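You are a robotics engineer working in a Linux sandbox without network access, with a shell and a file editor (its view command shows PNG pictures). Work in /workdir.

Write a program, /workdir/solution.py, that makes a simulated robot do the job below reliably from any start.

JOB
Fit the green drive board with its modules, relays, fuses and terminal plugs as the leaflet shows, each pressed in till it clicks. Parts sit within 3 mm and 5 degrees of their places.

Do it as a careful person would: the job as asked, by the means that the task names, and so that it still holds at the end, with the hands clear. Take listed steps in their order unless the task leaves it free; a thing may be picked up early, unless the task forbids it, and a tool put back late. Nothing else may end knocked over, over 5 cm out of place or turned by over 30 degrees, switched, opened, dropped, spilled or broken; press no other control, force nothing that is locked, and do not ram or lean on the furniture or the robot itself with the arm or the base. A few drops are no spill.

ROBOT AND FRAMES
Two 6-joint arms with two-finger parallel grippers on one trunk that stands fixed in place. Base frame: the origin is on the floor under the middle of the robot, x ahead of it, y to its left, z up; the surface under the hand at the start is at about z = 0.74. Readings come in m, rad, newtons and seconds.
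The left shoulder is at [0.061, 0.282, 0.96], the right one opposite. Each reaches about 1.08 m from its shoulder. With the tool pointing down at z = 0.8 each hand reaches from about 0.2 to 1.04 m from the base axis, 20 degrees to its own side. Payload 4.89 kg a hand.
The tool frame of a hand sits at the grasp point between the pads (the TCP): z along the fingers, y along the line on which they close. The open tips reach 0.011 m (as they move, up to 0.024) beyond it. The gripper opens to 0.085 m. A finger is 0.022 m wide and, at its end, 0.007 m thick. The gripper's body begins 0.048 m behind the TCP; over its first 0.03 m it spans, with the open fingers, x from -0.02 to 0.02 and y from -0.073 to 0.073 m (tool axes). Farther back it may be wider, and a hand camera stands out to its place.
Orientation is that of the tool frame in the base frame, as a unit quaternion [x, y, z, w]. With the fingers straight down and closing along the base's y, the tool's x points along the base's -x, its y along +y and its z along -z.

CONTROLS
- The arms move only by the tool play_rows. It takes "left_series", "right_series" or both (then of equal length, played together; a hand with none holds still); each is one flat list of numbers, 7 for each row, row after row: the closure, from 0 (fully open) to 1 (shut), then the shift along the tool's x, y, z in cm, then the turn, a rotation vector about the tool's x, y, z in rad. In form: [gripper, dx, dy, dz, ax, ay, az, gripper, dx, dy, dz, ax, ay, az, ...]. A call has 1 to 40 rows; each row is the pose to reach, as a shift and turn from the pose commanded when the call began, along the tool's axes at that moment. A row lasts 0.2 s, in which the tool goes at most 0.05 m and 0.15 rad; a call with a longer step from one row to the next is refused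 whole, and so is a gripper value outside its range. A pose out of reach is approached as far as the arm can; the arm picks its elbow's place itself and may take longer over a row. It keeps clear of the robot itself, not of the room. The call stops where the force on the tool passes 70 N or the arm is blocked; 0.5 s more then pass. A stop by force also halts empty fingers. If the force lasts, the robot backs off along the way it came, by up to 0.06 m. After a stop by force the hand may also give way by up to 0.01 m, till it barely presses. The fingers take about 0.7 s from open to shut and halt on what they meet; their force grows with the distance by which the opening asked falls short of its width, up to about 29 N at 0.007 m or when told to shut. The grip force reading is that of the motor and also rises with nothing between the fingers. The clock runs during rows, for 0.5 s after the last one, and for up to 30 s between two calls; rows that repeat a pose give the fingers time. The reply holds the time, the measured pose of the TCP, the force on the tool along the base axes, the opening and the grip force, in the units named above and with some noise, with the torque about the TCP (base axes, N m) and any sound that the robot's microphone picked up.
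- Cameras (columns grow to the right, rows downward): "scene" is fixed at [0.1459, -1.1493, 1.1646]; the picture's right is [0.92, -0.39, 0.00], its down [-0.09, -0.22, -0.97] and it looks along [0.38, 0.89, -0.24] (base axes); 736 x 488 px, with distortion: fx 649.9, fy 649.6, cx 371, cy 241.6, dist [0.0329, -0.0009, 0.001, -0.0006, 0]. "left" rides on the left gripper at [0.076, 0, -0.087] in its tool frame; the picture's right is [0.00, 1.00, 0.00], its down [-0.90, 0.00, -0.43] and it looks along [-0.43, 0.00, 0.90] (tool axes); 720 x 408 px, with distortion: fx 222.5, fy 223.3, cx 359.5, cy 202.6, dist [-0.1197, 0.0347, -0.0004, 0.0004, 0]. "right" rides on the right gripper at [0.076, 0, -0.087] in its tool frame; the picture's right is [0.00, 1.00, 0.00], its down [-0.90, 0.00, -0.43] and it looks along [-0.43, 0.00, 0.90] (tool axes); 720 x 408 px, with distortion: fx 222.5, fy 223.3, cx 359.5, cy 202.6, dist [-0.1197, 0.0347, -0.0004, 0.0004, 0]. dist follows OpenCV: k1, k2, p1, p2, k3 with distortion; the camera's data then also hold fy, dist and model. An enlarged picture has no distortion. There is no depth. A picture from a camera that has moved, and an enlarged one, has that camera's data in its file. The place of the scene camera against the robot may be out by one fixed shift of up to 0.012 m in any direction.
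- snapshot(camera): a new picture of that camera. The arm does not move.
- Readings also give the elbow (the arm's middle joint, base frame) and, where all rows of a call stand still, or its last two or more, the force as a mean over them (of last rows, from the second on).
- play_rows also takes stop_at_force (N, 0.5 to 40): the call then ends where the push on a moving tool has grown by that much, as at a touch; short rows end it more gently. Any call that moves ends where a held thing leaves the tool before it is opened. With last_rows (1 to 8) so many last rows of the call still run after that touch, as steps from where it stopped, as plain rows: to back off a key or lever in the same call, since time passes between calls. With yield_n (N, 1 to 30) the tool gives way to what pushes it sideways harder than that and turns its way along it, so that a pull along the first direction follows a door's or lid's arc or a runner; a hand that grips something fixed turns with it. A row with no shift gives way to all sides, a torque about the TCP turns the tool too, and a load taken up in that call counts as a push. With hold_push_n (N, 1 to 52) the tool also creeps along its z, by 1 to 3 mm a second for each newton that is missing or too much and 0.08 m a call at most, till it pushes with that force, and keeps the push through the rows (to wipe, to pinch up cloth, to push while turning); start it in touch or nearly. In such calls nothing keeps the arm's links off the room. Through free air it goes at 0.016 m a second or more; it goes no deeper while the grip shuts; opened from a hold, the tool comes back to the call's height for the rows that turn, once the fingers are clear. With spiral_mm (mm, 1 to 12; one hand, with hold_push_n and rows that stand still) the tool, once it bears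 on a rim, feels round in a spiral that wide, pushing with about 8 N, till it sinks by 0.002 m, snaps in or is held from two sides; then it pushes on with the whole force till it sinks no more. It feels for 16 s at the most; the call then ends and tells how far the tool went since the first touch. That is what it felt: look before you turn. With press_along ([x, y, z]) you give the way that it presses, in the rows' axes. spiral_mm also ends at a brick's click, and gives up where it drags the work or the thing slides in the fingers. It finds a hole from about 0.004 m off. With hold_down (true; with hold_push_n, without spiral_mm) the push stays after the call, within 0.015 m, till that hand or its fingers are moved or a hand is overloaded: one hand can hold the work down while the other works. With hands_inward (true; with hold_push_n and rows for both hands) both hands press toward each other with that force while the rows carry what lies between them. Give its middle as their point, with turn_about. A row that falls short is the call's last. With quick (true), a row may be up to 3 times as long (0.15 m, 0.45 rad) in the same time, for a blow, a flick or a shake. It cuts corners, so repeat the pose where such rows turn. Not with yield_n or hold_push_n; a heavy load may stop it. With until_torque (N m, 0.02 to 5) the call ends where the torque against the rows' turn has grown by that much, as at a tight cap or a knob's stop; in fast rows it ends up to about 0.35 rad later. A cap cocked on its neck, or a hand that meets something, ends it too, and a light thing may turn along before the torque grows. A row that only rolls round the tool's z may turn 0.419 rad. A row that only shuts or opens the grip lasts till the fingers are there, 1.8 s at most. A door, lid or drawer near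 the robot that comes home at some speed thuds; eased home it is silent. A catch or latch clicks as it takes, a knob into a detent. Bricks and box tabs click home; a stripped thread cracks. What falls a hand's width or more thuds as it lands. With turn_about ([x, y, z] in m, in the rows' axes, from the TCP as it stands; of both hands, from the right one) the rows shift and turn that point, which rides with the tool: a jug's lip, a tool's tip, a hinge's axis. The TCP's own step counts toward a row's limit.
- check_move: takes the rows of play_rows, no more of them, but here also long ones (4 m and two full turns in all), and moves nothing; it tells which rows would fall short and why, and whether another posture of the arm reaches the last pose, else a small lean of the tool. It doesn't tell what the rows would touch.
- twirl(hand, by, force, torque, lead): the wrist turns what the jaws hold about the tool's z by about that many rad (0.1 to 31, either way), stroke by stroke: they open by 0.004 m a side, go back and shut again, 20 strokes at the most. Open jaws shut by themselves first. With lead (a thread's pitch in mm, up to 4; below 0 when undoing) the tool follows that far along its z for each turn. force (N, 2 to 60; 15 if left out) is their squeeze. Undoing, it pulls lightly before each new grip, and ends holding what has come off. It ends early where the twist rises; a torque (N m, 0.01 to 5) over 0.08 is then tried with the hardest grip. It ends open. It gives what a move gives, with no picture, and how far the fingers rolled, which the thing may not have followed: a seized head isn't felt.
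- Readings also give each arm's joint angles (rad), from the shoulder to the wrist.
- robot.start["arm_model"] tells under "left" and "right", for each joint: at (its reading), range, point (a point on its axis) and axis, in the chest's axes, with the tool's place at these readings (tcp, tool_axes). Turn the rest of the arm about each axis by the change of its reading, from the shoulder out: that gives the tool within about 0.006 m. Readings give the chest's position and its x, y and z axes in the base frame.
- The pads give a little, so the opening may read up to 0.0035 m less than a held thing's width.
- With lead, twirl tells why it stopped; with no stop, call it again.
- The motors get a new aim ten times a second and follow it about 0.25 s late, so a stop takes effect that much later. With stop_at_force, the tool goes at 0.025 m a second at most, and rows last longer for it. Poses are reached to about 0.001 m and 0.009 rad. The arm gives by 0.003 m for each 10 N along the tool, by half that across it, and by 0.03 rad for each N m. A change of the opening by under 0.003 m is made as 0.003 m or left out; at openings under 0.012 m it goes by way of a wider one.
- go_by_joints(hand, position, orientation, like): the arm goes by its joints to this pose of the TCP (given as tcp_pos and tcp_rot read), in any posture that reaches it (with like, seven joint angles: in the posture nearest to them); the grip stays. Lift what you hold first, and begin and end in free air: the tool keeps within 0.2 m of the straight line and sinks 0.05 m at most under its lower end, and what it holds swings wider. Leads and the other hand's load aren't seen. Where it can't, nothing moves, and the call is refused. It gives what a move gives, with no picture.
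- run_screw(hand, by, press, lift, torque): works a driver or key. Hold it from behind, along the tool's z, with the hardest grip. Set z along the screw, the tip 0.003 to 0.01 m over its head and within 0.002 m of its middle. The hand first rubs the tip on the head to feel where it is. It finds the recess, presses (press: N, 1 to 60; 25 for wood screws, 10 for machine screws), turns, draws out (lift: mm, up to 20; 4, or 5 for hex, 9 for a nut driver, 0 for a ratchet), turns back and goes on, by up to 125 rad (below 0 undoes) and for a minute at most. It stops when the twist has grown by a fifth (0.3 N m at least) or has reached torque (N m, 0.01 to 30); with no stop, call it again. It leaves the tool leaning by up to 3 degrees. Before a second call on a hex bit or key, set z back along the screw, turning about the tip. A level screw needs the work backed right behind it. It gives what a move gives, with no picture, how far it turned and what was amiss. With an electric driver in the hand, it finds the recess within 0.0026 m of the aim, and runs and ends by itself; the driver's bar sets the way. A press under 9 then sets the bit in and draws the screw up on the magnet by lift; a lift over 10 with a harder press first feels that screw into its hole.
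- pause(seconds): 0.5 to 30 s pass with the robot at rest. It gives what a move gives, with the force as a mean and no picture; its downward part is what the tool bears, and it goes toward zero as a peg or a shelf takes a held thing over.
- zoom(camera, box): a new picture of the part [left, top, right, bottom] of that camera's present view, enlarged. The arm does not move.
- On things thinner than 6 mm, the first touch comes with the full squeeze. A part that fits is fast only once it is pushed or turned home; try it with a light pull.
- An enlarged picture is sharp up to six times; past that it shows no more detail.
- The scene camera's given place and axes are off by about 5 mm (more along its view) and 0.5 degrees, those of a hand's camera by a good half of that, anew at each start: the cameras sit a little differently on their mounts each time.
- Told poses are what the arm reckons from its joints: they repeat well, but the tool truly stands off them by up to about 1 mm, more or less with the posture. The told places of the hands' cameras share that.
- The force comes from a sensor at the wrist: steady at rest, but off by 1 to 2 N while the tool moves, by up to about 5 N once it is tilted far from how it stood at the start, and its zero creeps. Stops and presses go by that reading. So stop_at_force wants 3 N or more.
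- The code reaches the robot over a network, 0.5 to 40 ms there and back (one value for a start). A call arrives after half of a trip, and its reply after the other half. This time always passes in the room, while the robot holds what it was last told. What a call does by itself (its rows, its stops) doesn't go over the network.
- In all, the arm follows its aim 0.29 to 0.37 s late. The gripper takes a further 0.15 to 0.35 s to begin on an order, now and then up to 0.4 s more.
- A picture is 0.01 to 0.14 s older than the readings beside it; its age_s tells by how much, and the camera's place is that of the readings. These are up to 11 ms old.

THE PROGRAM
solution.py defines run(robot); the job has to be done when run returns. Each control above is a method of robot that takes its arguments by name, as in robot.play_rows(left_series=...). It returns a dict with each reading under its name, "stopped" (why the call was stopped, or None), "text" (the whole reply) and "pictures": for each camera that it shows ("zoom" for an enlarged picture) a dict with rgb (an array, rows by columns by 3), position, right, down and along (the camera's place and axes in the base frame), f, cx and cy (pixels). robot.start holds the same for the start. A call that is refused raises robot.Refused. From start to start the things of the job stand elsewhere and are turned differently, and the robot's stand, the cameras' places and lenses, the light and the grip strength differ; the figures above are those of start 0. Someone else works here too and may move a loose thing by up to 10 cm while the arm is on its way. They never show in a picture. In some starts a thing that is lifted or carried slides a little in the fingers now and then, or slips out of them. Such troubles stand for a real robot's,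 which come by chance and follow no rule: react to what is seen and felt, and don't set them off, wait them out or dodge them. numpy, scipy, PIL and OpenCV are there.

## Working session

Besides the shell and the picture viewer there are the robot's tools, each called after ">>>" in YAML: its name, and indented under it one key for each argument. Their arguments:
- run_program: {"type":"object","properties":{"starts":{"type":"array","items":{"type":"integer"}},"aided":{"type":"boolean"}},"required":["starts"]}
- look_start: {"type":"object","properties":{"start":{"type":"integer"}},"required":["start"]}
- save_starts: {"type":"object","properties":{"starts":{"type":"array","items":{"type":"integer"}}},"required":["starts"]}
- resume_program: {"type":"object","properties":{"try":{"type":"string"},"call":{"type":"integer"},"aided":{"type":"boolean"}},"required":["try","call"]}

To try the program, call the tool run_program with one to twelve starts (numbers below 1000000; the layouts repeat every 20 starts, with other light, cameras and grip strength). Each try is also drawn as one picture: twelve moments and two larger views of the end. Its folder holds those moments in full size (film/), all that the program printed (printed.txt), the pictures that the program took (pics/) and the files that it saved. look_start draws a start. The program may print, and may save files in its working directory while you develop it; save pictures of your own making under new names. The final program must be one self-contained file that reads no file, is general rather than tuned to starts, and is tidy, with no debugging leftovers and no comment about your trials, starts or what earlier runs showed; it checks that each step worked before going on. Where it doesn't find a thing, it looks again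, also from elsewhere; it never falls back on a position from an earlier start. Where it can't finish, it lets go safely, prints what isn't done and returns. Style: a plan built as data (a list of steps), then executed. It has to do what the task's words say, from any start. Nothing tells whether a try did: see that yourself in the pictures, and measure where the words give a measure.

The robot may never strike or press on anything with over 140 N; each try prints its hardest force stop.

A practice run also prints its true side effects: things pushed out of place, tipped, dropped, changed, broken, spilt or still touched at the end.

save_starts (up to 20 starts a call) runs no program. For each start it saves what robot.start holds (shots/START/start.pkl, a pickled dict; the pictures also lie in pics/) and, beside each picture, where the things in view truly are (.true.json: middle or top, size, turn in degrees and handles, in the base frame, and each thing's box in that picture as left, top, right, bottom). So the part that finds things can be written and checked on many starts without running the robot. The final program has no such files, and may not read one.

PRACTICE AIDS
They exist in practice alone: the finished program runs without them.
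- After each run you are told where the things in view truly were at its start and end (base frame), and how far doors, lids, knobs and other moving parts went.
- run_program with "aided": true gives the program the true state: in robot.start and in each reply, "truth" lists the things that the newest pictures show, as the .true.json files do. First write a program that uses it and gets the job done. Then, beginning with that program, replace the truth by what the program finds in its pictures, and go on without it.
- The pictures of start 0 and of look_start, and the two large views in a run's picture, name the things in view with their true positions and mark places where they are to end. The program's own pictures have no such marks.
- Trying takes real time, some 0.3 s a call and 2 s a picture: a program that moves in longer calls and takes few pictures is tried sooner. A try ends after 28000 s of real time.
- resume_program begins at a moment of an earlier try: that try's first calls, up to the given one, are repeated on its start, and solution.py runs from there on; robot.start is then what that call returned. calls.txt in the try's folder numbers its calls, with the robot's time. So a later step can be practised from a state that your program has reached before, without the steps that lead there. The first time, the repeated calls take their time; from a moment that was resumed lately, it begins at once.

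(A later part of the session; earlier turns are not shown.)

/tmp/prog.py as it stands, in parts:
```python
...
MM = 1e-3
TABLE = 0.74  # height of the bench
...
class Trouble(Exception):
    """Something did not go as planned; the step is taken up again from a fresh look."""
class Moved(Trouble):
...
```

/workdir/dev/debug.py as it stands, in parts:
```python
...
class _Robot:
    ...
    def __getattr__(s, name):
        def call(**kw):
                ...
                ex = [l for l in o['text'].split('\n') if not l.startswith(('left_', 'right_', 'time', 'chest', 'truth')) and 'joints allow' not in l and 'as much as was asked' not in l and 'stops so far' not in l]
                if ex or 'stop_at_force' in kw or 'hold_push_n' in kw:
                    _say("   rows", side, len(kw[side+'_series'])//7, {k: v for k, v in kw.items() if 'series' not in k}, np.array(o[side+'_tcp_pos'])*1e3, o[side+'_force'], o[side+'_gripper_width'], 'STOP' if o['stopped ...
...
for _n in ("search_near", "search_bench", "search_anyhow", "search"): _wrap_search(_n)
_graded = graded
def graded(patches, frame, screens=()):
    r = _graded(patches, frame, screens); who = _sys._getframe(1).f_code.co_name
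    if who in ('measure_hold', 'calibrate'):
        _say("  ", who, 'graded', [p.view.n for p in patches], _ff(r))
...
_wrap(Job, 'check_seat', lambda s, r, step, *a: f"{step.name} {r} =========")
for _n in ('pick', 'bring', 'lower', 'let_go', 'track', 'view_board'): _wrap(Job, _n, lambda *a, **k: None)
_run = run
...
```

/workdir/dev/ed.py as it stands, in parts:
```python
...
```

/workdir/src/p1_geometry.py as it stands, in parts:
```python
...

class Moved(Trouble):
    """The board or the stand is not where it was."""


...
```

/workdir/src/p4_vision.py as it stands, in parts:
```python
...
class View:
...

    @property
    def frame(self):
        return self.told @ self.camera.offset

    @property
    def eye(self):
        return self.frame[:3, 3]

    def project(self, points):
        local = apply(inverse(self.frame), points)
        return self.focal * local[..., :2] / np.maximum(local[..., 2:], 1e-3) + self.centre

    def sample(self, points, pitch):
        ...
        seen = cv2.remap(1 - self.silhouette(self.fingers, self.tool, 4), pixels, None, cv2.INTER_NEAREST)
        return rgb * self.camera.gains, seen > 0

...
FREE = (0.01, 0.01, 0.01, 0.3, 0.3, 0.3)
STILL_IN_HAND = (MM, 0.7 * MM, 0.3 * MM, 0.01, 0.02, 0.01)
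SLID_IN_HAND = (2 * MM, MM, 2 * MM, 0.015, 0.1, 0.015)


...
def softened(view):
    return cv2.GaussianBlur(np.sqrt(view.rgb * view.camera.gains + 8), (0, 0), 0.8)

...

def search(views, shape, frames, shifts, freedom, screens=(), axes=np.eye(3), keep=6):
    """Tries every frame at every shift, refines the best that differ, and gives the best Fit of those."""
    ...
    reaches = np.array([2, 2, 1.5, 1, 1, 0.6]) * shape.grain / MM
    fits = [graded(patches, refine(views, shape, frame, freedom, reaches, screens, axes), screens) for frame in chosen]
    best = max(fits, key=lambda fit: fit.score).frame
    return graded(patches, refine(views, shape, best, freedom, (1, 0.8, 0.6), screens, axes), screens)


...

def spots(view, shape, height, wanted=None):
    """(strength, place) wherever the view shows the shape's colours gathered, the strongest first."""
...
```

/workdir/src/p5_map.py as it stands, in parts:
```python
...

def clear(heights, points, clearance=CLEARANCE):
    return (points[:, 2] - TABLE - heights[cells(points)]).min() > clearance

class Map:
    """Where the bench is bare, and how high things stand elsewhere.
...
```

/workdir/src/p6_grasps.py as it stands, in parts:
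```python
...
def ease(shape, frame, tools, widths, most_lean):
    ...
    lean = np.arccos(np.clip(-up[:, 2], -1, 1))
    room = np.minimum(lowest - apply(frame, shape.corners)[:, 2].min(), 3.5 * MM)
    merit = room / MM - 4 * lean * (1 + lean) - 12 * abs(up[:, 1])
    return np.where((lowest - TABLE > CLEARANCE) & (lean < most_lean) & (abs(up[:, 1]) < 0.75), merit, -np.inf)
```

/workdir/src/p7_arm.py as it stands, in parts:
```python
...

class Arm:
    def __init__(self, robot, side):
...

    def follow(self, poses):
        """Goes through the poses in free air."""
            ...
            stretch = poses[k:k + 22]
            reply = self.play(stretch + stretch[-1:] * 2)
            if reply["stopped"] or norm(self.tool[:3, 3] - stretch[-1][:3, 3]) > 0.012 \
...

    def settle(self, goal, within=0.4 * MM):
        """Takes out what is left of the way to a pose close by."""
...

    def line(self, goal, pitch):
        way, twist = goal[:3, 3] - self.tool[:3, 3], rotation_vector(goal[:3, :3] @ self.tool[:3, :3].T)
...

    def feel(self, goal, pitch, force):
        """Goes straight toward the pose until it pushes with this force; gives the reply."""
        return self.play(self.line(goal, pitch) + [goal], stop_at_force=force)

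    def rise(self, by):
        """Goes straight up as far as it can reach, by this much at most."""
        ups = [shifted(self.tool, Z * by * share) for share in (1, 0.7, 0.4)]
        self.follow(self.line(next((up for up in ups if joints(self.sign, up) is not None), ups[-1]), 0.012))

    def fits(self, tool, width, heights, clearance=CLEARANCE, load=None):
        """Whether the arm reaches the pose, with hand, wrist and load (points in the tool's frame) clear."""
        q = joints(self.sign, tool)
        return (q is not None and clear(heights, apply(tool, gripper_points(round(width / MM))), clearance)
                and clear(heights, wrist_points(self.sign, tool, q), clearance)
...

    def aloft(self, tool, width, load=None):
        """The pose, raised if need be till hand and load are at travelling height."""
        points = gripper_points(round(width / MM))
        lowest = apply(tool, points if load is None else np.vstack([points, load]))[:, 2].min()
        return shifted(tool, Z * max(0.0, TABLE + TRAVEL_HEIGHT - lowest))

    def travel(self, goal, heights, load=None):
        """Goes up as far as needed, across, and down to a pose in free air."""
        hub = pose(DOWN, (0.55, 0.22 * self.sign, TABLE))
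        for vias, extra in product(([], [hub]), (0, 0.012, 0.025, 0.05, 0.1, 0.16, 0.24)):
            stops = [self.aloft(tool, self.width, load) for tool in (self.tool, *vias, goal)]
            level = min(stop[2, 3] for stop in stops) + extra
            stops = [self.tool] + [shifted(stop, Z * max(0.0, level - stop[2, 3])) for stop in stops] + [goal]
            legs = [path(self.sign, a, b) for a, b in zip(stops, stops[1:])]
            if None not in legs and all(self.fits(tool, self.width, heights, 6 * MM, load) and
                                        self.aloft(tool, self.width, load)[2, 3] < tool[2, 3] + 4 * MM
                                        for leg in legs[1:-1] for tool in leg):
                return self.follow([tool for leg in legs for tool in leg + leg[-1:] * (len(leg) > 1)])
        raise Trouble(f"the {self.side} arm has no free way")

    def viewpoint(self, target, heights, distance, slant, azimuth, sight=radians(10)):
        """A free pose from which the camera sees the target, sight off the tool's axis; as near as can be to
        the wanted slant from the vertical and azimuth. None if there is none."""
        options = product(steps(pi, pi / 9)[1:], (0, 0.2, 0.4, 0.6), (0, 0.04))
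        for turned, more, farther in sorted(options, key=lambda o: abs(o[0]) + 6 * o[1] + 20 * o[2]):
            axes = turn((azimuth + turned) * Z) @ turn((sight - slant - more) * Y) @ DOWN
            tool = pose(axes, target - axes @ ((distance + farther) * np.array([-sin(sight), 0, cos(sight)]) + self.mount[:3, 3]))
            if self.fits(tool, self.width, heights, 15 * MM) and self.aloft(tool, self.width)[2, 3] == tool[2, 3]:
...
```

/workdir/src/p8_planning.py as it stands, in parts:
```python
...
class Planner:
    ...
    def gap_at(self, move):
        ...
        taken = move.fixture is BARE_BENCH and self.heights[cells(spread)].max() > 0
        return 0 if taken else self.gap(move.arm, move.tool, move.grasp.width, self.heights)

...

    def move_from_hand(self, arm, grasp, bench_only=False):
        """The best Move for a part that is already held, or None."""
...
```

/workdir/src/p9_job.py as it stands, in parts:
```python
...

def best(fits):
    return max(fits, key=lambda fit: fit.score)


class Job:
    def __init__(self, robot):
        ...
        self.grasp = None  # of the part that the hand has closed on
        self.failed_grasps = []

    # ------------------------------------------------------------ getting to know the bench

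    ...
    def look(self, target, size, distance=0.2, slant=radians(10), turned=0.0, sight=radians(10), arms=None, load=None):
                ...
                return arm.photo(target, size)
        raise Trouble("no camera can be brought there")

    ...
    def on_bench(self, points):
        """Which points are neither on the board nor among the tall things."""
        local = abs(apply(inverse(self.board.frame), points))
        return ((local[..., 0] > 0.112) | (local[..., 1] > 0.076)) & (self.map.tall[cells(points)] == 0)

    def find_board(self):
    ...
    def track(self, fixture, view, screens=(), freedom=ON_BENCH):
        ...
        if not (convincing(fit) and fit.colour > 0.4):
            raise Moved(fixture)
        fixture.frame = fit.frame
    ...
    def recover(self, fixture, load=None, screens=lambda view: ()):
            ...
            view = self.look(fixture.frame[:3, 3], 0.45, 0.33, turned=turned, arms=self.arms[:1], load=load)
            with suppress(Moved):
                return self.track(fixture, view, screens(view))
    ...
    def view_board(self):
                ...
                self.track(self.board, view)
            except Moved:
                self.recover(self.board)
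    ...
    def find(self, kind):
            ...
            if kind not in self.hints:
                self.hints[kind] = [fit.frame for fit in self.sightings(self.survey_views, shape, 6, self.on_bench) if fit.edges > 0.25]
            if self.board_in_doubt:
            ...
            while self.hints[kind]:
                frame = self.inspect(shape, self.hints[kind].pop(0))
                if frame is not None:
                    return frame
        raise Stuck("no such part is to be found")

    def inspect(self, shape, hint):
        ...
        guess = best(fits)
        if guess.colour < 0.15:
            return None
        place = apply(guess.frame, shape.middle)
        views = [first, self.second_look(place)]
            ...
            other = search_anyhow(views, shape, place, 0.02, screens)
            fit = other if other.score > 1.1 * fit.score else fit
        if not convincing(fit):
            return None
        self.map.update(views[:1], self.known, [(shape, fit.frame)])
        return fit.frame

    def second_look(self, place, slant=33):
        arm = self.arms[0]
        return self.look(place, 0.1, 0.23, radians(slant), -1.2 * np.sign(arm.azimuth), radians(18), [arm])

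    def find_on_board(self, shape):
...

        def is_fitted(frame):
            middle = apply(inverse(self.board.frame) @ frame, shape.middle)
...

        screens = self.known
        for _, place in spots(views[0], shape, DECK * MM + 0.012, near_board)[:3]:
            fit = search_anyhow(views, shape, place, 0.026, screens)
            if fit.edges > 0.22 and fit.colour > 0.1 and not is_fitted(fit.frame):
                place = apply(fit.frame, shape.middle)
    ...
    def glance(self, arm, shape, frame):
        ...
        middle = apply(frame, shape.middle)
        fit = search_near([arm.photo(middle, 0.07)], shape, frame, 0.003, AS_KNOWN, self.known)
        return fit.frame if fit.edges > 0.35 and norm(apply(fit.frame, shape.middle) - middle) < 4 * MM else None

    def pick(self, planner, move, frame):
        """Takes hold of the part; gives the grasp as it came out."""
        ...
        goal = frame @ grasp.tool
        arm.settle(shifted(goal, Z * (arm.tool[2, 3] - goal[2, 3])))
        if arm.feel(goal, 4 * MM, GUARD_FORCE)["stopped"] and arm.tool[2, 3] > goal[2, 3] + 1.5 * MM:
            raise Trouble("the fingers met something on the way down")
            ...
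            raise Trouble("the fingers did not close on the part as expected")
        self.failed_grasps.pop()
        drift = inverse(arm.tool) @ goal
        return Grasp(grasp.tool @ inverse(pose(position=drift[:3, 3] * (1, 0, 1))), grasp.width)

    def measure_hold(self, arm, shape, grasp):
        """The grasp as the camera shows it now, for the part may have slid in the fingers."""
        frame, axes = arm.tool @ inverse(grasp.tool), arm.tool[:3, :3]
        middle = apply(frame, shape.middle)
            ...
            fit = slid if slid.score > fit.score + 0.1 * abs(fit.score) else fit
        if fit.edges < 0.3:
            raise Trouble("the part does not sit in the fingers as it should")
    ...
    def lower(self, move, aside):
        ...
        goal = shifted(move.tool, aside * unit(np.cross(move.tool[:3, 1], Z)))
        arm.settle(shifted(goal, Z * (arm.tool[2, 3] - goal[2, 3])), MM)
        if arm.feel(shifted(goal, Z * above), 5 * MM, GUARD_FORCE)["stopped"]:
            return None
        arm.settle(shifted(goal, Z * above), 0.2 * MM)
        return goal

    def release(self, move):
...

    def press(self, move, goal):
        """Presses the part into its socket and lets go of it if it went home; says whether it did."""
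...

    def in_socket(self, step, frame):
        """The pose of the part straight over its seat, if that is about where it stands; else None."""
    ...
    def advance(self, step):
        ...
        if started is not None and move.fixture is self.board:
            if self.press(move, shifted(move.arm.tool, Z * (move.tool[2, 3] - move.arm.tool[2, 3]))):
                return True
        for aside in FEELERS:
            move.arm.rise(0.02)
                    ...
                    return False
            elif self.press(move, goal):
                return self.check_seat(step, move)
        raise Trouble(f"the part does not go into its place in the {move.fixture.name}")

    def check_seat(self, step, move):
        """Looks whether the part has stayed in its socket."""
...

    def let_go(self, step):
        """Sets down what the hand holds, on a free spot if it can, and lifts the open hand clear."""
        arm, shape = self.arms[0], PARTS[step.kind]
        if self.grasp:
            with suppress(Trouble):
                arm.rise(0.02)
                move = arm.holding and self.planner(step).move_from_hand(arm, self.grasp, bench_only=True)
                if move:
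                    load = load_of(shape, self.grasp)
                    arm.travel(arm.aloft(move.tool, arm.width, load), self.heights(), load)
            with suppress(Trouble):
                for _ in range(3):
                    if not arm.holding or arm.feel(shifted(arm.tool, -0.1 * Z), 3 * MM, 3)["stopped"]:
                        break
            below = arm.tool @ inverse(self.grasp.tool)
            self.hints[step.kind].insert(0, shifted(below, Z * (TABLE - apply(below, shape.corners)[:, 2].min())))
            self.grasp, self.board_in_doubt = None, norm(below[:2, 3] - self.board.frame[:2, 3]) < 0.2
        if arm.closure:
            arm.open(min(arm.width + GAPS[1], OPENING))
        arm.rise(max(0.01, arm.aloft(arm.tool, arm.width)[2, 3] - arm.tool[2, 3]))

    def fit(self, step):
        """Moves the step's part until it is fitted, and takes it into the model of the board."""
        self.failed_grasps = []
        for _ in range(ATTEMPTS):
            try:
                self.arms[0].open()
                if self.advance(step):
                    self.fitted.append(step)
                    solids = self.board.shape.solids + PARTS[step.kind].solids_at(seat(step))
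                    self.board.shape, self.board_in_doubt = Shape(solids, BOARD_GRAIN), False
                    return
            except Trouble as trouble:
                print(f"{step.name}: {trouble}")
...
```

View /workdir/pics/a.png

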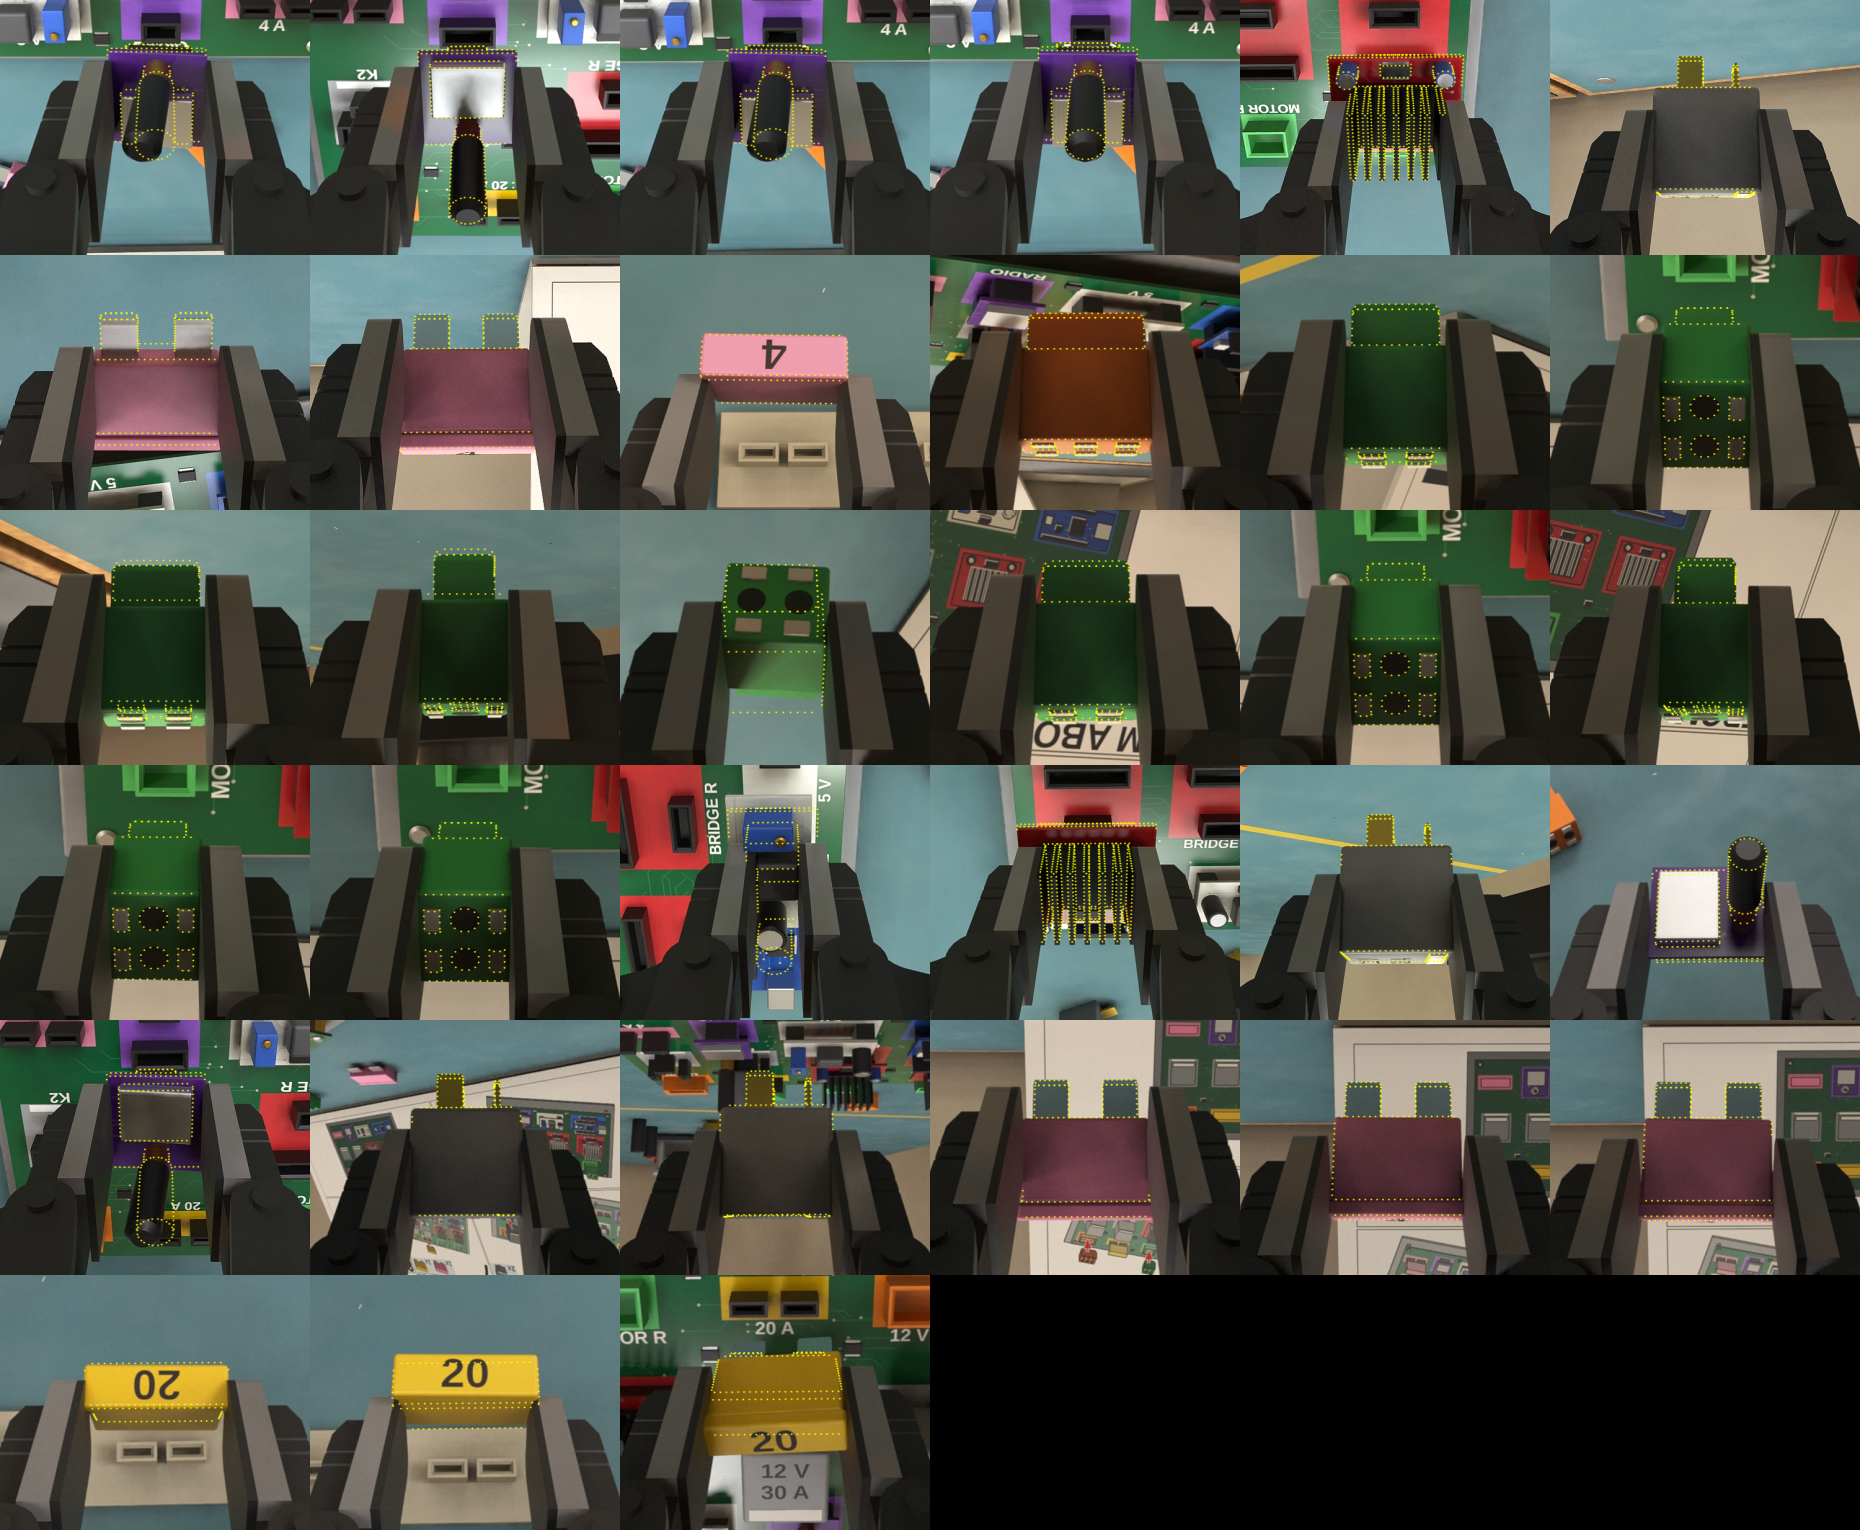

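```bash
cd /workdir/dev && python3 - <<'E'
from ed import *
# ---- vision
sub('p4','''    @property
    def eye(self):
        return self.frame[:3, 3]
''','''    @property
    def eye(self):
        return self.frame[:3, 3]

    @cached_property
    def gains(self):
        """The camera's gains, corrected for this picture's exposure if it shows enough of the bench."""
        pixels = cv2.blur(self.rgb, (5, 5))[::6, ::6].reshape(-1, 3) * self.camera.gains
        bench = pixels[norm((tone(pixels) - tone(BENCH))[:, :2]) < 0.09]
        exposure = np.median(bench.sum(1)) / BENCH.sum() if len(bench) > 0.1 * len(pixels) else 1
        return self.camera.gains / np.float32(np.clip(exposure, 0.7, 1.8))
''')
sub('p4','return rgb * self.camera.gains, seen > 0','return rgb * self.gains, seen > 0')
sub('p4','view.rgb * view.camera.gains + 8','view.rgb * view.gains + 8')
sub('p4','''STILL_IN_HAND = (MM, 0.7 * MM, 0.3 * MM, 0.01, 0.02, 0.01)
SLID_IN_HAND = (2 * MM, MM, 2 * MM, 0.015, 0.1, 0.015)
''','''IN_HAND = (0.5 * MM, MM, 0.4 * MM, 0.03, 0.02, 0.015)
''')
sub('p4','def search(views, shape, frames, shifts, freedom, screens=(), axes=np.eye(3), keep=6):','def search(views, shape, frames, shifts, freedom, screens=(), keep=6):')
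sub('p4','''    fits = [graded(patches, refine(views, shape, frame, freedom, reaches, screens, axes), screens) for frame in chosen]
    best = max(fits, key=lambda fit: fit.score).frame
    return graded(patches, refine(views, shape, best, freedom, (1, 0.8, 0.6), screens, axes), screens)
''','''    fits = [graded(patches, refine(views, shape, frame, freedom, reaches, screens), screens) for frame in chosen]
    return graded(patches, refine(views, shape, best(fits).frame, freedom, (1, 0.8, 0.6), screens), screens)
''')
sub('p4','''def search(views''','''def best(fits):
    return max(fits, key=lambda fit: fit.score)


def search(views''')
sub('p9','''def best(fits):
    return max(fits, key=lambda fit: fit.score)


''','')
sub('p4','''def spots(view''','''def search_hold(view, shape, frame, downs):
    """The best Fit of a held part. It may have turned a little, or slid along one of the downward directions."""
    middle, axes = apply(frame, shape.middle), view.tool[:3, :3]
    patches = [Patch(view, shape, middle, 0.015)]

    def fit_from(start):
        return graded(patches, refine([view], shape, start, IN_HAND, (2, 1.5, 1.2, 1, 0.8, 0.6, 0.5), axes=axes))

    still = fit_from(frame)
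    if still.edges > 0.7:
        return still
    turns = [angle * axes[:, 0] for angle in (-0.08, 0.08)] + [angle * axes[:, 1] for angle in (-0.2, -0.1, 0.1, 0.2)]
    starts = [shape.centred(turn(vector) @ frame[:3, :3], middle) for vector in turns]
    for down in downs:
        along_pads = unit(down - down @ axes[:, 1] * axes[:, 1])
        starts += [shifted(frame, (drop * along_pads + aside * axes[:, 1]) * MM)
                   for drop in range(2, 13, 2) for aside in (-2, 0, 2)]
    moved = max(map(fit_from, starts), key=lambda fit: fit.edges - 0.01 * norm(fit.frame[:3, 3] - frame[:3, 3]) / MM)
    return moved if moved.edges > still.edges + 0.14 else still


def spots(view''')
# ---- grasps
sub('p6','''3.5 * MM)
    merit = room / MM -''','''2.2 * MM)
    merit = 1.5 * room / MM -''')
# ---- arm
between('p7','    def settle(self','    def line(self','')
between('p7','    def feel(self','    def rise(self','''    def feel(self, goal, pitch, force):
        """Goes straight down to the pose, till it pushes with this force; gives the reply."""
        depths = np.linspace(self.tool[2, 3] - goal[2, 3], 0, int(min(abs(self.tool[2, 3] - goal[2, 3]) / pitch, 36)) + 2)
        reply = self.play([shifted(goal, Z * depth) for depth in (*depths[1:], 0)], stop_at_force=force)
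        if not reply["stopped"] and self.tool[2, 3] > goal[2, 3] + 2 * MM and reply[self.side + "_force"][2] > 3:
            self.play([self.tool @ inverse(goal) @ self.tool])  # takes back the aim, which lies beyond what bears the tool
        return reply

    def line_up(self, goal):
        """Comes to stand straight over the pose."""
        self.follow(self.line(shifted(goal, Z * (self.tool[2, 3] - goal[2, 3])), 0.01))

''')
between('p7','    def travel(self','    def viewpoint(self','''    def travel(self, goal, heights, load=None):
        """Goes up as far as needed, across, and down to a pose in free air; feels its way if none is surely free."""
        hub = pose(DOWN, (0.55, 0.22 * self.sign, TABLE))
        back = [shifted(tool, (-0.1, 0, 0)) for tool in (self.tool, goal)]
        ways = []
        for vias, extra in product(([], [hub], back), (0, 0.012, 0.025, 0.05, 0.1, 0.16, 0.24)):
            stops = [self.aloft(tool, self.width, load) for tool in (self.tool, *vias, goal)]
            level = min(stop[2, 3] for stop in stops) + extra
            stops = [self.tool] + [shifted(stop, Z * max(0.0, level - stop[2, 3])) for stop in stops] + [goal]
            legs = [path(self.sign, a, b) for a, b in zip(stops, stops[1:])]
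            if None not in legs:
                poses = [tool for leg in legs for tool in leg + leg[-1:] * (len(leg) > 1)]
                ways.append((sum(self.intrusion(tool, heights, load) for leg in legs[1:-1] for tool in leg), poses))
                if ways[-1][0] == 0:
                    return self.follow(poses)
        intrusion, poses = min(ways, key=lambda way: way[0], default=(np.inf, []))
        if intrusion == np.inf:
            raise Trouble(f"the {self.side} arm has no way there")
        return self.follow(poses, stop_at_force=GUARD_FORCE + 3)

''')
between('p7','    def fits(self','    def aloft(self','''    def headroom(self, tool, width, heights, load=None):
        """How far hand, wrist and load (points in the tool's frame) stay over the heights; -inf out of reach."""
        q = joints(self.sign, tool)
        if q is None:
            return -np.inf
        points = np.vstack([apply(tool, carried(width, load)), wrist_points(self.sign, tool, q)])
        return (points[:, 2] - TABLE - heights[cells(points)]).min()

    def fits(self, tool, width, heights, clearance=CLEARANCE):
        return self.headroom(tool, width, heights) > clearance

    def intrusion(self, tool, heights, load):
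        """By how much the pose is too low to travel through."""
        return max(0.0, 6 * MM - self.headroom(tool, self.width, heights, load),
                   self.aloft(tool, self.width, load)[2, 3] - tool[2, 3] - 4 * MM)

''')
sub('p7','''        points = gripper_points(round(width / MM))
        lowest = apply(tool, points if load is None else np.vstack([points, load]))[:, 2].min()
''','''        lowest = apply(tool, carried(width, load))[:, 2].min()
''')
sub('p7','''class Arm:''','''def carried(width, load):
    """Points of the hand and its load, in the tool's frame."""
    points = gripper_points(round(width / MM))
    return points if load is None else np.vstack([points, load])


class Arm:''')
sub('p7','def follow(self, poses):','def follow(self, poses, **options):')
sub('p7','reply = self.play(stretch + stretch[-1:] * 2)','reply = self.play(stretch + stretch[-1:] * 2, **options)')
between('p5','def clear(heights','class Map','')
# ---- planning
sub('p8','''        return 0 if taken else self.gap(move.arm, move.tool, move.grasp.width, self.heights)''',
 '''        return 0 if taken else self.gap(move.arm, shifted(move.tool, 2 * MM * Z), move.grasp.width, self.heights)''')
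sub('p8','def move_from_hand(self, arm, grasp, bench_only=False):','def move_from_hand(self, arm, grasp):')
sub('p8','''            if (goal.fixture is BARE_BENCH or not bench_only) and \\
                    np.isfinite(''','''            if np.isfinite(''')
# ---- job
sub('p9','''        """Which points are neither on the board nor among the tall things."""
        local = abs(apply(inverse(self.board.frame), points))
        return ((local[..., 0] > 0.112) | (local[..., 1] > 0.076)) & (self.map.tall[cells(points)] == 0)
''','''        """How much the points count as places for a part: not on the board or among tall things, little on the tape."""
        local, where = abs(apply(inverse(self.board.frame), points)), cells(points)
        off_board = (local[..., 0] > 0.112) | (local[..., 1] > 0.076)
        return off_board * (self.map.tall[where] == 0) * np.where(self.map.tape[where], 0.25, 1)
''')
sub('p9','''                frame = self.inspect(shape, self.hints[kind].pop(0))
                if frame is not None:
                    return frame
''','''                with suppress(Unseen):
                    return self.inspect(shape, self.hints[kind].pop(0))
''')
sub('p9','self.sightings(self.survey_views, shape, 6, self.on_bench)','self.sightings(self.survey_views, shape, 8, self.on_bench)')
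sub('p1','''class Moved(Trouble):
    """The board or the stand is not where it was."""
''','''class Unseen(Trouble):
    """A thing is not to be seen where it was looked for."""
''')
sub('p9','raise Trouble("no camera can be brought there")','raise Unseen("no camera can be brought there")')
sub('p9','raise Moved(fixture)','raise Unseen(f"the {fixture.name} is not where it was")')
sub('p9','suppress(Moved)','suppress(Unseen)',0); sub('p9','except Moved','except Unseen',0)
sub('p9','''        if guess.colour < 0.15:
            return None
''','''        if guess.colour < 0.15:
            raise Unseen("nothing of its colour is there")
''')
sub('p9','''            fit = other if other.score > 1.1 * fit.score else fit
        if not convincing(fit):
            return None
''','''            fit = other if other.score > 1.1 * fit.score and lowest(shape, other.frame) > TABLE - 2 * MM else fit
        if not convincing(fit) or self.is_fitted(shape, fit.frame):
            raise Unseen("no loose part of its shape is there")
''')
sub('p9','''        self.map.update(views[:1], self.known, [(shape, fit.frame)])
        return fit.frame
''','''        self.map.update(views[:1], self.known, [(shape, fit.frame)])
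        return on_table(shape, fit.frame) if lowest(shape, fit.frame) < TABLE + 2 * MM else fit.frame

    def is_fitted(self, shape, frame):
        middle = apply(inverse(self.board.frame) @ frame, shape.middle)
        return any(norm(apply(seat(step), PARTS[step.kind].middle) - middle) < 0.015 for step in self.fitted)
''')
between('p9','        def is_fitted(frame):','        screens = self.known\n        for _, place','')
sub('p9','not is_fitted(fit.frame)','not self.is_fitted(shape, fit.frame)')
sub('p9','''class Job:''','''def lowest(shape, frame):
    return apply(frame, shape.corners)[:, 2].min()


def on_table(shape, frame):
    return shifted(frame, Z * (TABLE - lowest(shape, frame)))


class Job:''')
between('p9','        fit = search_near([arm.photo(middle, 0.07)]','    def pick(','''        views = [arm.photo(middle, 0.07)]
        near = refine(views, shape, frame, AS_KNOWN, (2, 1.5, 1, 1, 0.8, 0.6), self.known)
        fit = graded([Patch(views[0], shape, middle, 0.003)], near, self.known)
        if not sure(fit):
            other = search_near(views, shape, frame, 0.003, AS_KNOWN, self.known)
            fit = other if other.edges > fit.edges + 0.1 else fit
        return fit.frame if fit.edges > 0.4 and norm(apply(fit.frame, shape.middle) - middle) < 4 * MM else None

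''')
sub('p9','''        arm.settle(shifted(goal, Z * (arm.tool[2, 3] - goal[2, 3])))
''','''        arm.line_up(goal)
''')
sub('p9','''        self.failed_grasps.pop()
''','''        self.failed_grasps.pop()
        self.taken_from = arm.tool
''')
sub('p9','''        self.failed_grasps = []

''','''        self.taken_from = None  # the tool's pose when it did
        self.failed_grasps = []

''')
between('p9','        frame, axes = arm.tool @ inverse(grasp.tool)','        if fit.edges < 0.3:','''        frame = arm.tool @ inverse(grasp.tool)
        earlier = arm.tool[:3, :3] @ -self.taken_from[2, :3]
        downs = [-Z] if earlier @ -Z > 0.95 else [-Z, earlier - Z, earlier]
        fit = search_hold(arm.photo(apply(frame, shape.middle), 2 * shape.radius + 0.025), shape, frame, downs)
''')
sub('p9','''        arm.settle(shifted(goal, Z * (arm.tool[2, 3] - goal[2, 3])), MM)
        if arm.feel(shifted(goal, Z * above), 5 * MM, GUARD_FORCE)["stopped"]:
            return None
        arm.settle(shifted(goal, Z * above), 0.2 * MM)
        return goal
''','''        arm.line_up(goal)
        return None if arm.feel(shifted(goal, Z * above), 5 * MM, GUARD_FORCE)["stopped"] else goal
''')
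between('p9','    def press(self','    def in_socket','''    def press(self, step, move, goal):
        """Presses the part into its socket. Gives None if it does not go in; else lets go and says whether it is home."""
        for force in PRESS_FORCES:
            clicked = "snap" in move.arm.feel(shifted(goal, -Z * (force * ARM_GIVE + 3 * MM)), 1.5 * MM, force)["text"]
            left = move.arm.tool[2, 3] - goal[2, 3]
            if clicked or left > 6 * MM:
                break
        if not clicked and left > 1.5 * MM:
            return None
        self.release(move)
        if clicked:
            return True
        seen = self.glance(move.arm, PARTS[step.kind], self.board.frame @ move.place)
        self.board_in_doubt = seen is None or self.in_socket(step, seen) is None
        return not self.board_in_doubt

''')
between('p9','''            if self.press(move, shifted(''','''        for aside in FEELERS''','''            home = self.press(step, move, shifted(move.arm.tool, Z * (move.tool[2, 3] - move.arm.tool[2, 3])))
            if home is not None:
                return home
''')
between('p9','''            elif self.press(move, goal):''','''        raise Trouble(f"the part does not go''','''            elif (home := self.press(step, move, goal)) is not None:
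                return home
''')
between('p9','    def check_seat','    def let_go','')
between('p9','    def let_go','    def fit(self','''    def let_go(self, step):
        """Sets what the hand holds on a free spot, tilted as it was taken, and lifts the open hand clear."""
        arm, shape = self.arms[0], PARTS[step.kind]
        if self.grasp:
            load = load_of(shape, self.grasp)
            for spot in self.planner(step).free_spots(arm.tool[:3, 3]) * arm.holding:
                with suppress(Trouble):
                    arm.rise(0.02)
                    arm.travel(self.over(spot, load), self.heights(), load)
                    break
            with suppress(Trouble):
                for _ in range(3):
                    if not arm.holding or arm.feel(shifted(arm.tool, -0.1 * Z), 3 * MM, 3)["stopped"]:
                        break
            below = on_table(shape, arm.tool @ inverse(self.grasp.tool))
            self.hints[step.kind].insert(0, below)
            self.grasp, self.board_in_doubt = None, norm(below[:2, 3] - self.board.frame[:2, 3]) < 0.2
        if arm.closure:
            arm.open(min(arm.width + GAPS[1], OPENING))
        arm.rise(max(0.01, arm.aloft(arm.tool, arm.width)[2, 3] - arm.tool[2, 3]))

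    def over(self, spot, load):
        """A tool pose over the spot, tilted as when it took its load, from which it can go down to the bench."""
        arm, heights = self.arms[0], self.heights()
        for yaw in sorted(steps(pi, pi / 6), key=abs):
            tool = pose(turn(yaw * Z) @ self.taken_from[:3, :3], spot + 0.03 * Z)
            if arm.fits(tool, OPENING, heights) and arm.fits(arm.aloft(tool, arm.width, load), arm.width, heights):
                return arm.aloft(tool, arm.width, load)
        raise Trouble("the hand has no room there")

''')
sub('p9','''                    self.board.shape, self.board_in_doubt = Shape(solids, BOARD_GRAIN), False
''','''                    self.board.shape, self.board_in_doubt = Shape(solids, BOARD_GRAIN), False
                    self.hints.pop(step.kind, None)
''')
E
sed -i "s/_wrap(Job, 'press', lambda s, r, move, goal, \*a, \*\*k: f\"{r} goal/_wrap(Job, 'press', lambda s, r, step, move, goal, *a, **k: f\"{step.name} {r} ========= goal/; /'check_seat'/d; s/who in ('measure_hold', 'calibrate')/who in ('glance', 'calibrate')/" debug.py
python3 - <<'E'
s=open('/workdir/dev/debug.py').read()
s=s.replace('''_graded = graded
''','''_sh = search_hold
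def search_hold(view, shape, frame, downs):
    r = _sh(view, shape, frame, downs); _say("   hold", view.n, _ff(r))
    _pk.dump(([view.n], _names.get(id(shape)), frame, 'nominal'), open("fits.pkl", "ab"))
    _pk.dump(([view.n], _names.get(id(shape)), r.frame, 'measure_hold'), open("fits.pkl", "ab"))
    return r
_graded = graded
''')
s=s.replace("""if ex or 'stop_at_force' in kw""","""if ex or 'stop_at_force' in kw""")
s=s.replace("for _n in ('pick', 'bring'","for _n in ('inspect', 'pick', 'bring'")
open('/workdir/dev/debug.py','w').write(s)
E
cat t_survey.py; python3 -c "import lib"; python3 --version
```

```text
from lib import *
ims=[];DL={}
UNCAL=(0.01,0.01,0.01,0.02,0.02,0.1)
for dn in sorted(glob.glob('/workdir/runs/006_*')):
    t0=time.time()
    cams=old_cams(dn)
    for c in cams.values(): c.offset=np.eye(4)
    pics=[load(f) for f in sorted(glob.glob(dn+'/survey_*.pkl'))]; views=[old_view(p,cams[p['side']]) for p in pics]
    sp=sorted([(s,p,v) for v in views for s,p in spots(v,BOARD,0.018)],key=lambda e:-e[0])[:3]
    fits=[search_bench([v],BOARD,p,0.06,[pose()]) for s,p,v in sp]; fit=max(fits,key=lambda f:f.score)
    T=[true_pose(t)[1] for t in pics[1]['truth']+pics[4]['truth'] if t['name']=='drive board'][0]
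    0 and print(dn[-7:],[round(float(s),2) for s,_,_ in sp],[(round(f.colour,2),round(f.edges,2)) for f in fits].__repr__().replace('np.float32','').replace('np.float64',''),*err(BOARD,fit.frame,T),round(time.time()-t0,1))
    for side in cams:
        ps=[load(f) for f in sorted(glob.glob(f'{dn}/board_{side}_*.pkl'))]; vs=[old_view(p,cams[side]) for p in ps]
        TT=[[true_pose(t)[1] for t in p['truth'] if t['name']=='drive board'][0] for p in ps]
        fs=[search([v],BOARD,[TT[0]@pose(turn(a*Z)) for a in steps(0.06,0.03)],grid(steps(0.02,BOARD_GRAIN),steps(0.02,BOARD_GRAIN),[0]),UNCAL,keep=1) for v in vs]
        frames=[f.frame for f in fs]
        for r in range(3):
            frames=[refine([v],BOARD,f,UNCAL,(3,2,1.5,1,1,0.7)) for v,f in zip(vs,frames)]
            B,mis=calibrate(vs,BOARD,frames); frames=[B]*len(vs)
        fs=[graded([Patch(v,BOARD,apply(B,BOARD.middle),0)],B) for v in vs]
        o=cams[side].offset; DL[dn,side]=np.r_[o[:3,3],rotation_vector(o[:3,:3])]
        print('    ',side,len(vs),(DL[dn,side]*1e3).round(1),round(mis*1e3,2),err(BOARD,B,TT[0])[0].round(1),np.round([(f.colour,f.edges) for f in fs],2).ravel())
pickle.dump(DL,open('deltas.pkl','wb'))
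Python 3.13.15
```

```bash
cd /workdir/dev && python3 - <<'E'
from ed import *
sub('p9','''                    self.hints.pop(step.kind, None)
''','')
E
cat > t_hints.py <<'E'
from lib import *
def job_from(run):
    F=run_fits(run); job=Job.__new__(Job); views=[run_view(run,n) for n in range(1,7)]
    later={}
    for n in range(7,24):
        v=run_view(run,n); later[v.d['side']]=v.camera
    for v in views: v.camera=later[v.d['side']]
    truth={}
    for v in views:
        for t in v.d['truth'] or []: truth[t['name'],tuple(np.round(t['centre'],2))]=t
    things=[true_pose(t) for t in truth.values() if kind_of(t['name'])]
    job.board=Fixture('board',BOARD,[T for k,T in things if k=='board'][0]); job.stand=Fixture('stand',STAND,[T for k,T in things if k=='stand'][0])
    job.map=Map(views,job.known); job.survey_views=views
    return job,things
if __name__=='__main__':
  for run in sys.argv[1:]:
    job,things=job_from('/workdir/runs/'+run); print(run)
    for k,sh in PARTS.items():
        fs=job.sightings(job.survey_views,sh,8,job.on_bench)
        print('  ',k.ljust(12),' '.join(('*' if any(kk==k and norm(err(sh,f.frame,T)[0])<12 for kk,T in things) else '')+'%d/%d/%d'%(f.score*1e6,f.colour*100,f.edges*100) for f in fs))
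E
python3 t_hints.py 013_start0 013_start3 & python3 t_hints.py 013_start1 013_start2 > /tmp/o2; wait; cat /tmp/o2
```

```text
013_start0
   controller   *707/37/37 589/54/27 387/44/24 143/23/29 97/20/30 32/31/23 -11/37/14 -435/-20/19
   converter    *1283/69/74 641/59/36 435/79/14 418/75/15 405/88/15 403/47/28 386/50/26 347/34/31
   radio        *397/59/35 365/34/42 314/34/38 281/37/33 223/36/27 192/33/28 178/14/37 58/11/28
   bridge       *1627/66/53 *1025/56/37 410/-17/47 *248/45/21 -167/-19/30 -221/-19/27 -407/-16/21 -555/-10/18
   relay        1012/95/20 *921/68/48 *826/75/46 751/97/5 613/67/13 546/61/13 525/47/39 134/21/19
   pink fuse    *634/36/65 *239/23/36 201/8/44 196/9/46 175/5/63 57/6/30 55/8/28 4/8/27
   yellow fuse  196/9/46 175/5/63 64/37/16 55/8/28 30/0/31 19/16/21 3/8/27 -177/-20/15
   orange plug  *787/72/57 173/-1/47 60/-3/38 53/0/35 49/14/27 9/0/30 -1/-5/31 -85/-4/23
   green plug   *646/81/50 *479/66/42 171/-1/52 92/1/41 31/4/31 29/0/33 21/0/32 -11/0/27
013_start3
   controller   654/58/25 470/46/25 451/55/22 418/45/23 148/24/31 60/22/23 -3/24/16 -16/23/20
   converter    *967/77/50 456/84/10 454/85/18 437/75/15 427/69/20 390/74/13 335/49/24 270/47/18
   radio        *786/48/58 404/42/41 378/48/36 276/37/31 160/42/18 154/33/23 144/41/20 -183/-13/22
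   bridge       *1045/52/39 *613/47/38 449/52/21 0/-3/30 *-68/16/23 -95/1/23 -341/-25/29 -358/-22/28
   relay        *973/73/47 *902/79/58 555/57/24 543/71/31 529/56/16 315/38/17 208/22/27 188/24/21
   pink fuse    *830/88/42 185/18/33 134/13/32 61/17/22 35/11/22 26/7/26 26/1/31 2/16/20
   yellow fuse  76/29/20 67/29/19 59/16/22 35/11/22 26/7/26 26/1/31 2/16/20 -208/-24/13
   orange plug  *808/84/49 150/0/45 46/0/35 29/-2/32 -13/0/28 -38/0/24 -56/9/18 -107/-2/20
   green plug   *550/88/51 *531/84/39 62/-1/35 49/0/37 31/2/32 -52/6/21 -62/0/22 -70/-13/27
013_start1
   controller   *864/34/43 601/57/28 262/21/30 70/24/22 50/27/20 47/42/13 46/-5/32 25/33/18
   converter    *782/71/38 653/59/36 551/79/17 515/61/32 511/88/24 470/73/20 314/49/18 231/52/17
   radio        *399/44/39 326/36/37 319/37/38 285/46/28 270/37/31 230/36/28 139/14/35 104/20/26
   bridge       *1436/61/46 *818/57/31 *657/56/28 *437/39/28 181/-11/37 -39/0/27 -49/7/26 -392/-10/20
   relay        *946/75/38 *906/88/54 358/43/30 333/33/29 317/29/30 312/30/29 243/31/20 233/27/25
   pink fuse    *660/64/45 *439/39/45 137/11/34 80/17/23 77/7/33 52/15/21 23/6/29 -28/15/17
   yellow fuse  *389/36/40 142/12/34 107/36/19 77/6/33 69/26/19 52/14/21 22/6/29 -150/-17/18
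   orange plug  *536/66/37 242/9/42 167/0/44 99/0/37 39/2/30 10/1/29 8/1/29 -54/0/24
   green plug   *587/84/55 *512/86/49 136/-1/45 55/0/35 42/1/35 -3/0/28 -8/-1/29 -8/8/25
013_start2
   controller   *622/33/36 278/21/33 220/46/18 201/46/17 165/10/33 149/27/24 94/13/28 68/22/26
   converter    *1031/74/54 714/72/32 650/81/23 552/70/26 529/79/21 497/79/15 399/64/29 322/45/23
   radio        *632/48/50 379/35/43 320/29/37 301/37/34 268/48/27 248/30/33 211/39/24 52/35/19
   bridge       *1440/50/46 *1402/60/46 *758/55/31 525/-2/43 429/-3/40 392/-3/40 285/0/36 -285/-13/19
   relay        *987/48/67 *799/68/44 525/54/19 515/52/25 488/42/29 475/43/28 340/33/28 326/32/29
   pink fuse    227/22/34 154/18/29 100/14/27 57/14/28 51/17/21 43/3/31 16/5/26 -1/15/20
   yellow fuse  *685/49/63 185/33/26 99/14/27 56/14/28 56/23/20 16/5/26 -4/15/19 -146/-22/20
   orange plug  *560/58/49 196/14/36 49/1/31 41/2/30 34/3/30 30/-3/36 5/0/29 -40/0/25
   green plug   *641/72/56 *415/83/47 159/12/38 67/-1/36 59/2/33 53/0/35 34/-2/37 -56/0/23
```

```bash
cd /workdir/dev && python3 - <<'E'
from t_hints import *
ims=[]
for run,k in (('013_start0','yellow fuse'),('013_start3','yellow fuse'),('013_start2','pink fuse'),('013_start3','controller')):
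    job,things=job_from('/workdir/runs/'+run)
    Ts=[T for kk,T in things if kk==k]; print(run,k,[T[:3,3] for T in Ts])
    if not Ts: continue
    c=apply(Ts[0],PARTS[k].middle); print('   tall',job.map.tall[cells(c)],'tape',job.map.tape[cells(c)])
    for v in job.survey_views:
        u=v.project(c)
        if (u>-20).all() and (u<v.size+20).all():
            sp=spots(v,PARTS[k],PARTS[k].centre_of_mass[2],job.on_bench)
            print('   ',v.n,u.round(),[(i,round(float(s),2)) for i,(s,p) in enumerate(sp) if norm((p-c)[:2])<0.025],[round(float(s),2) for s,p in sp[:6]], v.sample(c+grid([0,MM],[0,MM],[0]).reshape(2,2,3),MM)[0][0,0].round())
            im=v.rgb[:,:,::-1].copy(); cv2.circle(im,tuple(u.astype(int)),30,(255,0,255),1); ims.append(label(im,f'{run} {v.n}'))
sheet(ims,3,'/workdir/pics/a.png',0.85)
E
```

```text
013_start0 yellow fuse [array([ 0.4932, -0.2782,  0.7436])]
   tall 0.0 tape 0
    5 [352.  65.] [] [0.24, 0.23, 0.21, 0.2, 0.18, 0.18] [171. 172.  94.]
    6 [353. 260.] [(6, 0.08)] [0.23, 0.19, 0.13, 0.12, 0.11, 0.11] [179. 168.  67.]
013_start3 yellow fuse [array([ 0.3658, -0.2647,  0.7436])]
   tall 0.0 tape 0
    6 [387. 139.] [(10, 0.1)] [0.3, 0.27, 0.26, 0.26, 0.24, 0.17] [204. 177.  71.]
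013_start2 pink fuse [array([ 0.555 , -0.3264,  0.7436])]
   tall 0.0 tape 0
    5 [308. 134.] [(6, 0.19)] [0.25, 0.2, 0.2, 0.2, 0.2, 0.2] [179. 137. 152.]
    6 [317. 303.] [(5, 0.13)] [0.24, 0.24, 0.23, 0.21, 0.15, 0.13] [168. 132. 148.]
013_start3 controller [array([0.713, 0.146, 0.74 ])]
   tall 0.0 tape 1
    1 [286.  96.] [] [0.16, 0.08, 0.08] [91. 88. 83.]
    2 [302. 267.] [(7, 0.19)] [0.77, 0.76, 0.73, 0.73, 0.26, 0.24] [49. 46. 43.]
    3 [311. 391.] [(11, 0.17), (12, 0.16)] [0.8, 0.79, 0.78, 0.78, 0.27, 0.25] [36. 34. 33.]
    5 [701. 268.] [(10, 0.13)] [0.28, 0.25, 0.22, 0.21, 0.18, 0.16] [23. 31. 52.]
    6 [644. 391.] [(5, 0.13)] [0.27, 0.23, 0.21, 0.15, 0.14, 0.13] [28. 40. 66.]
```

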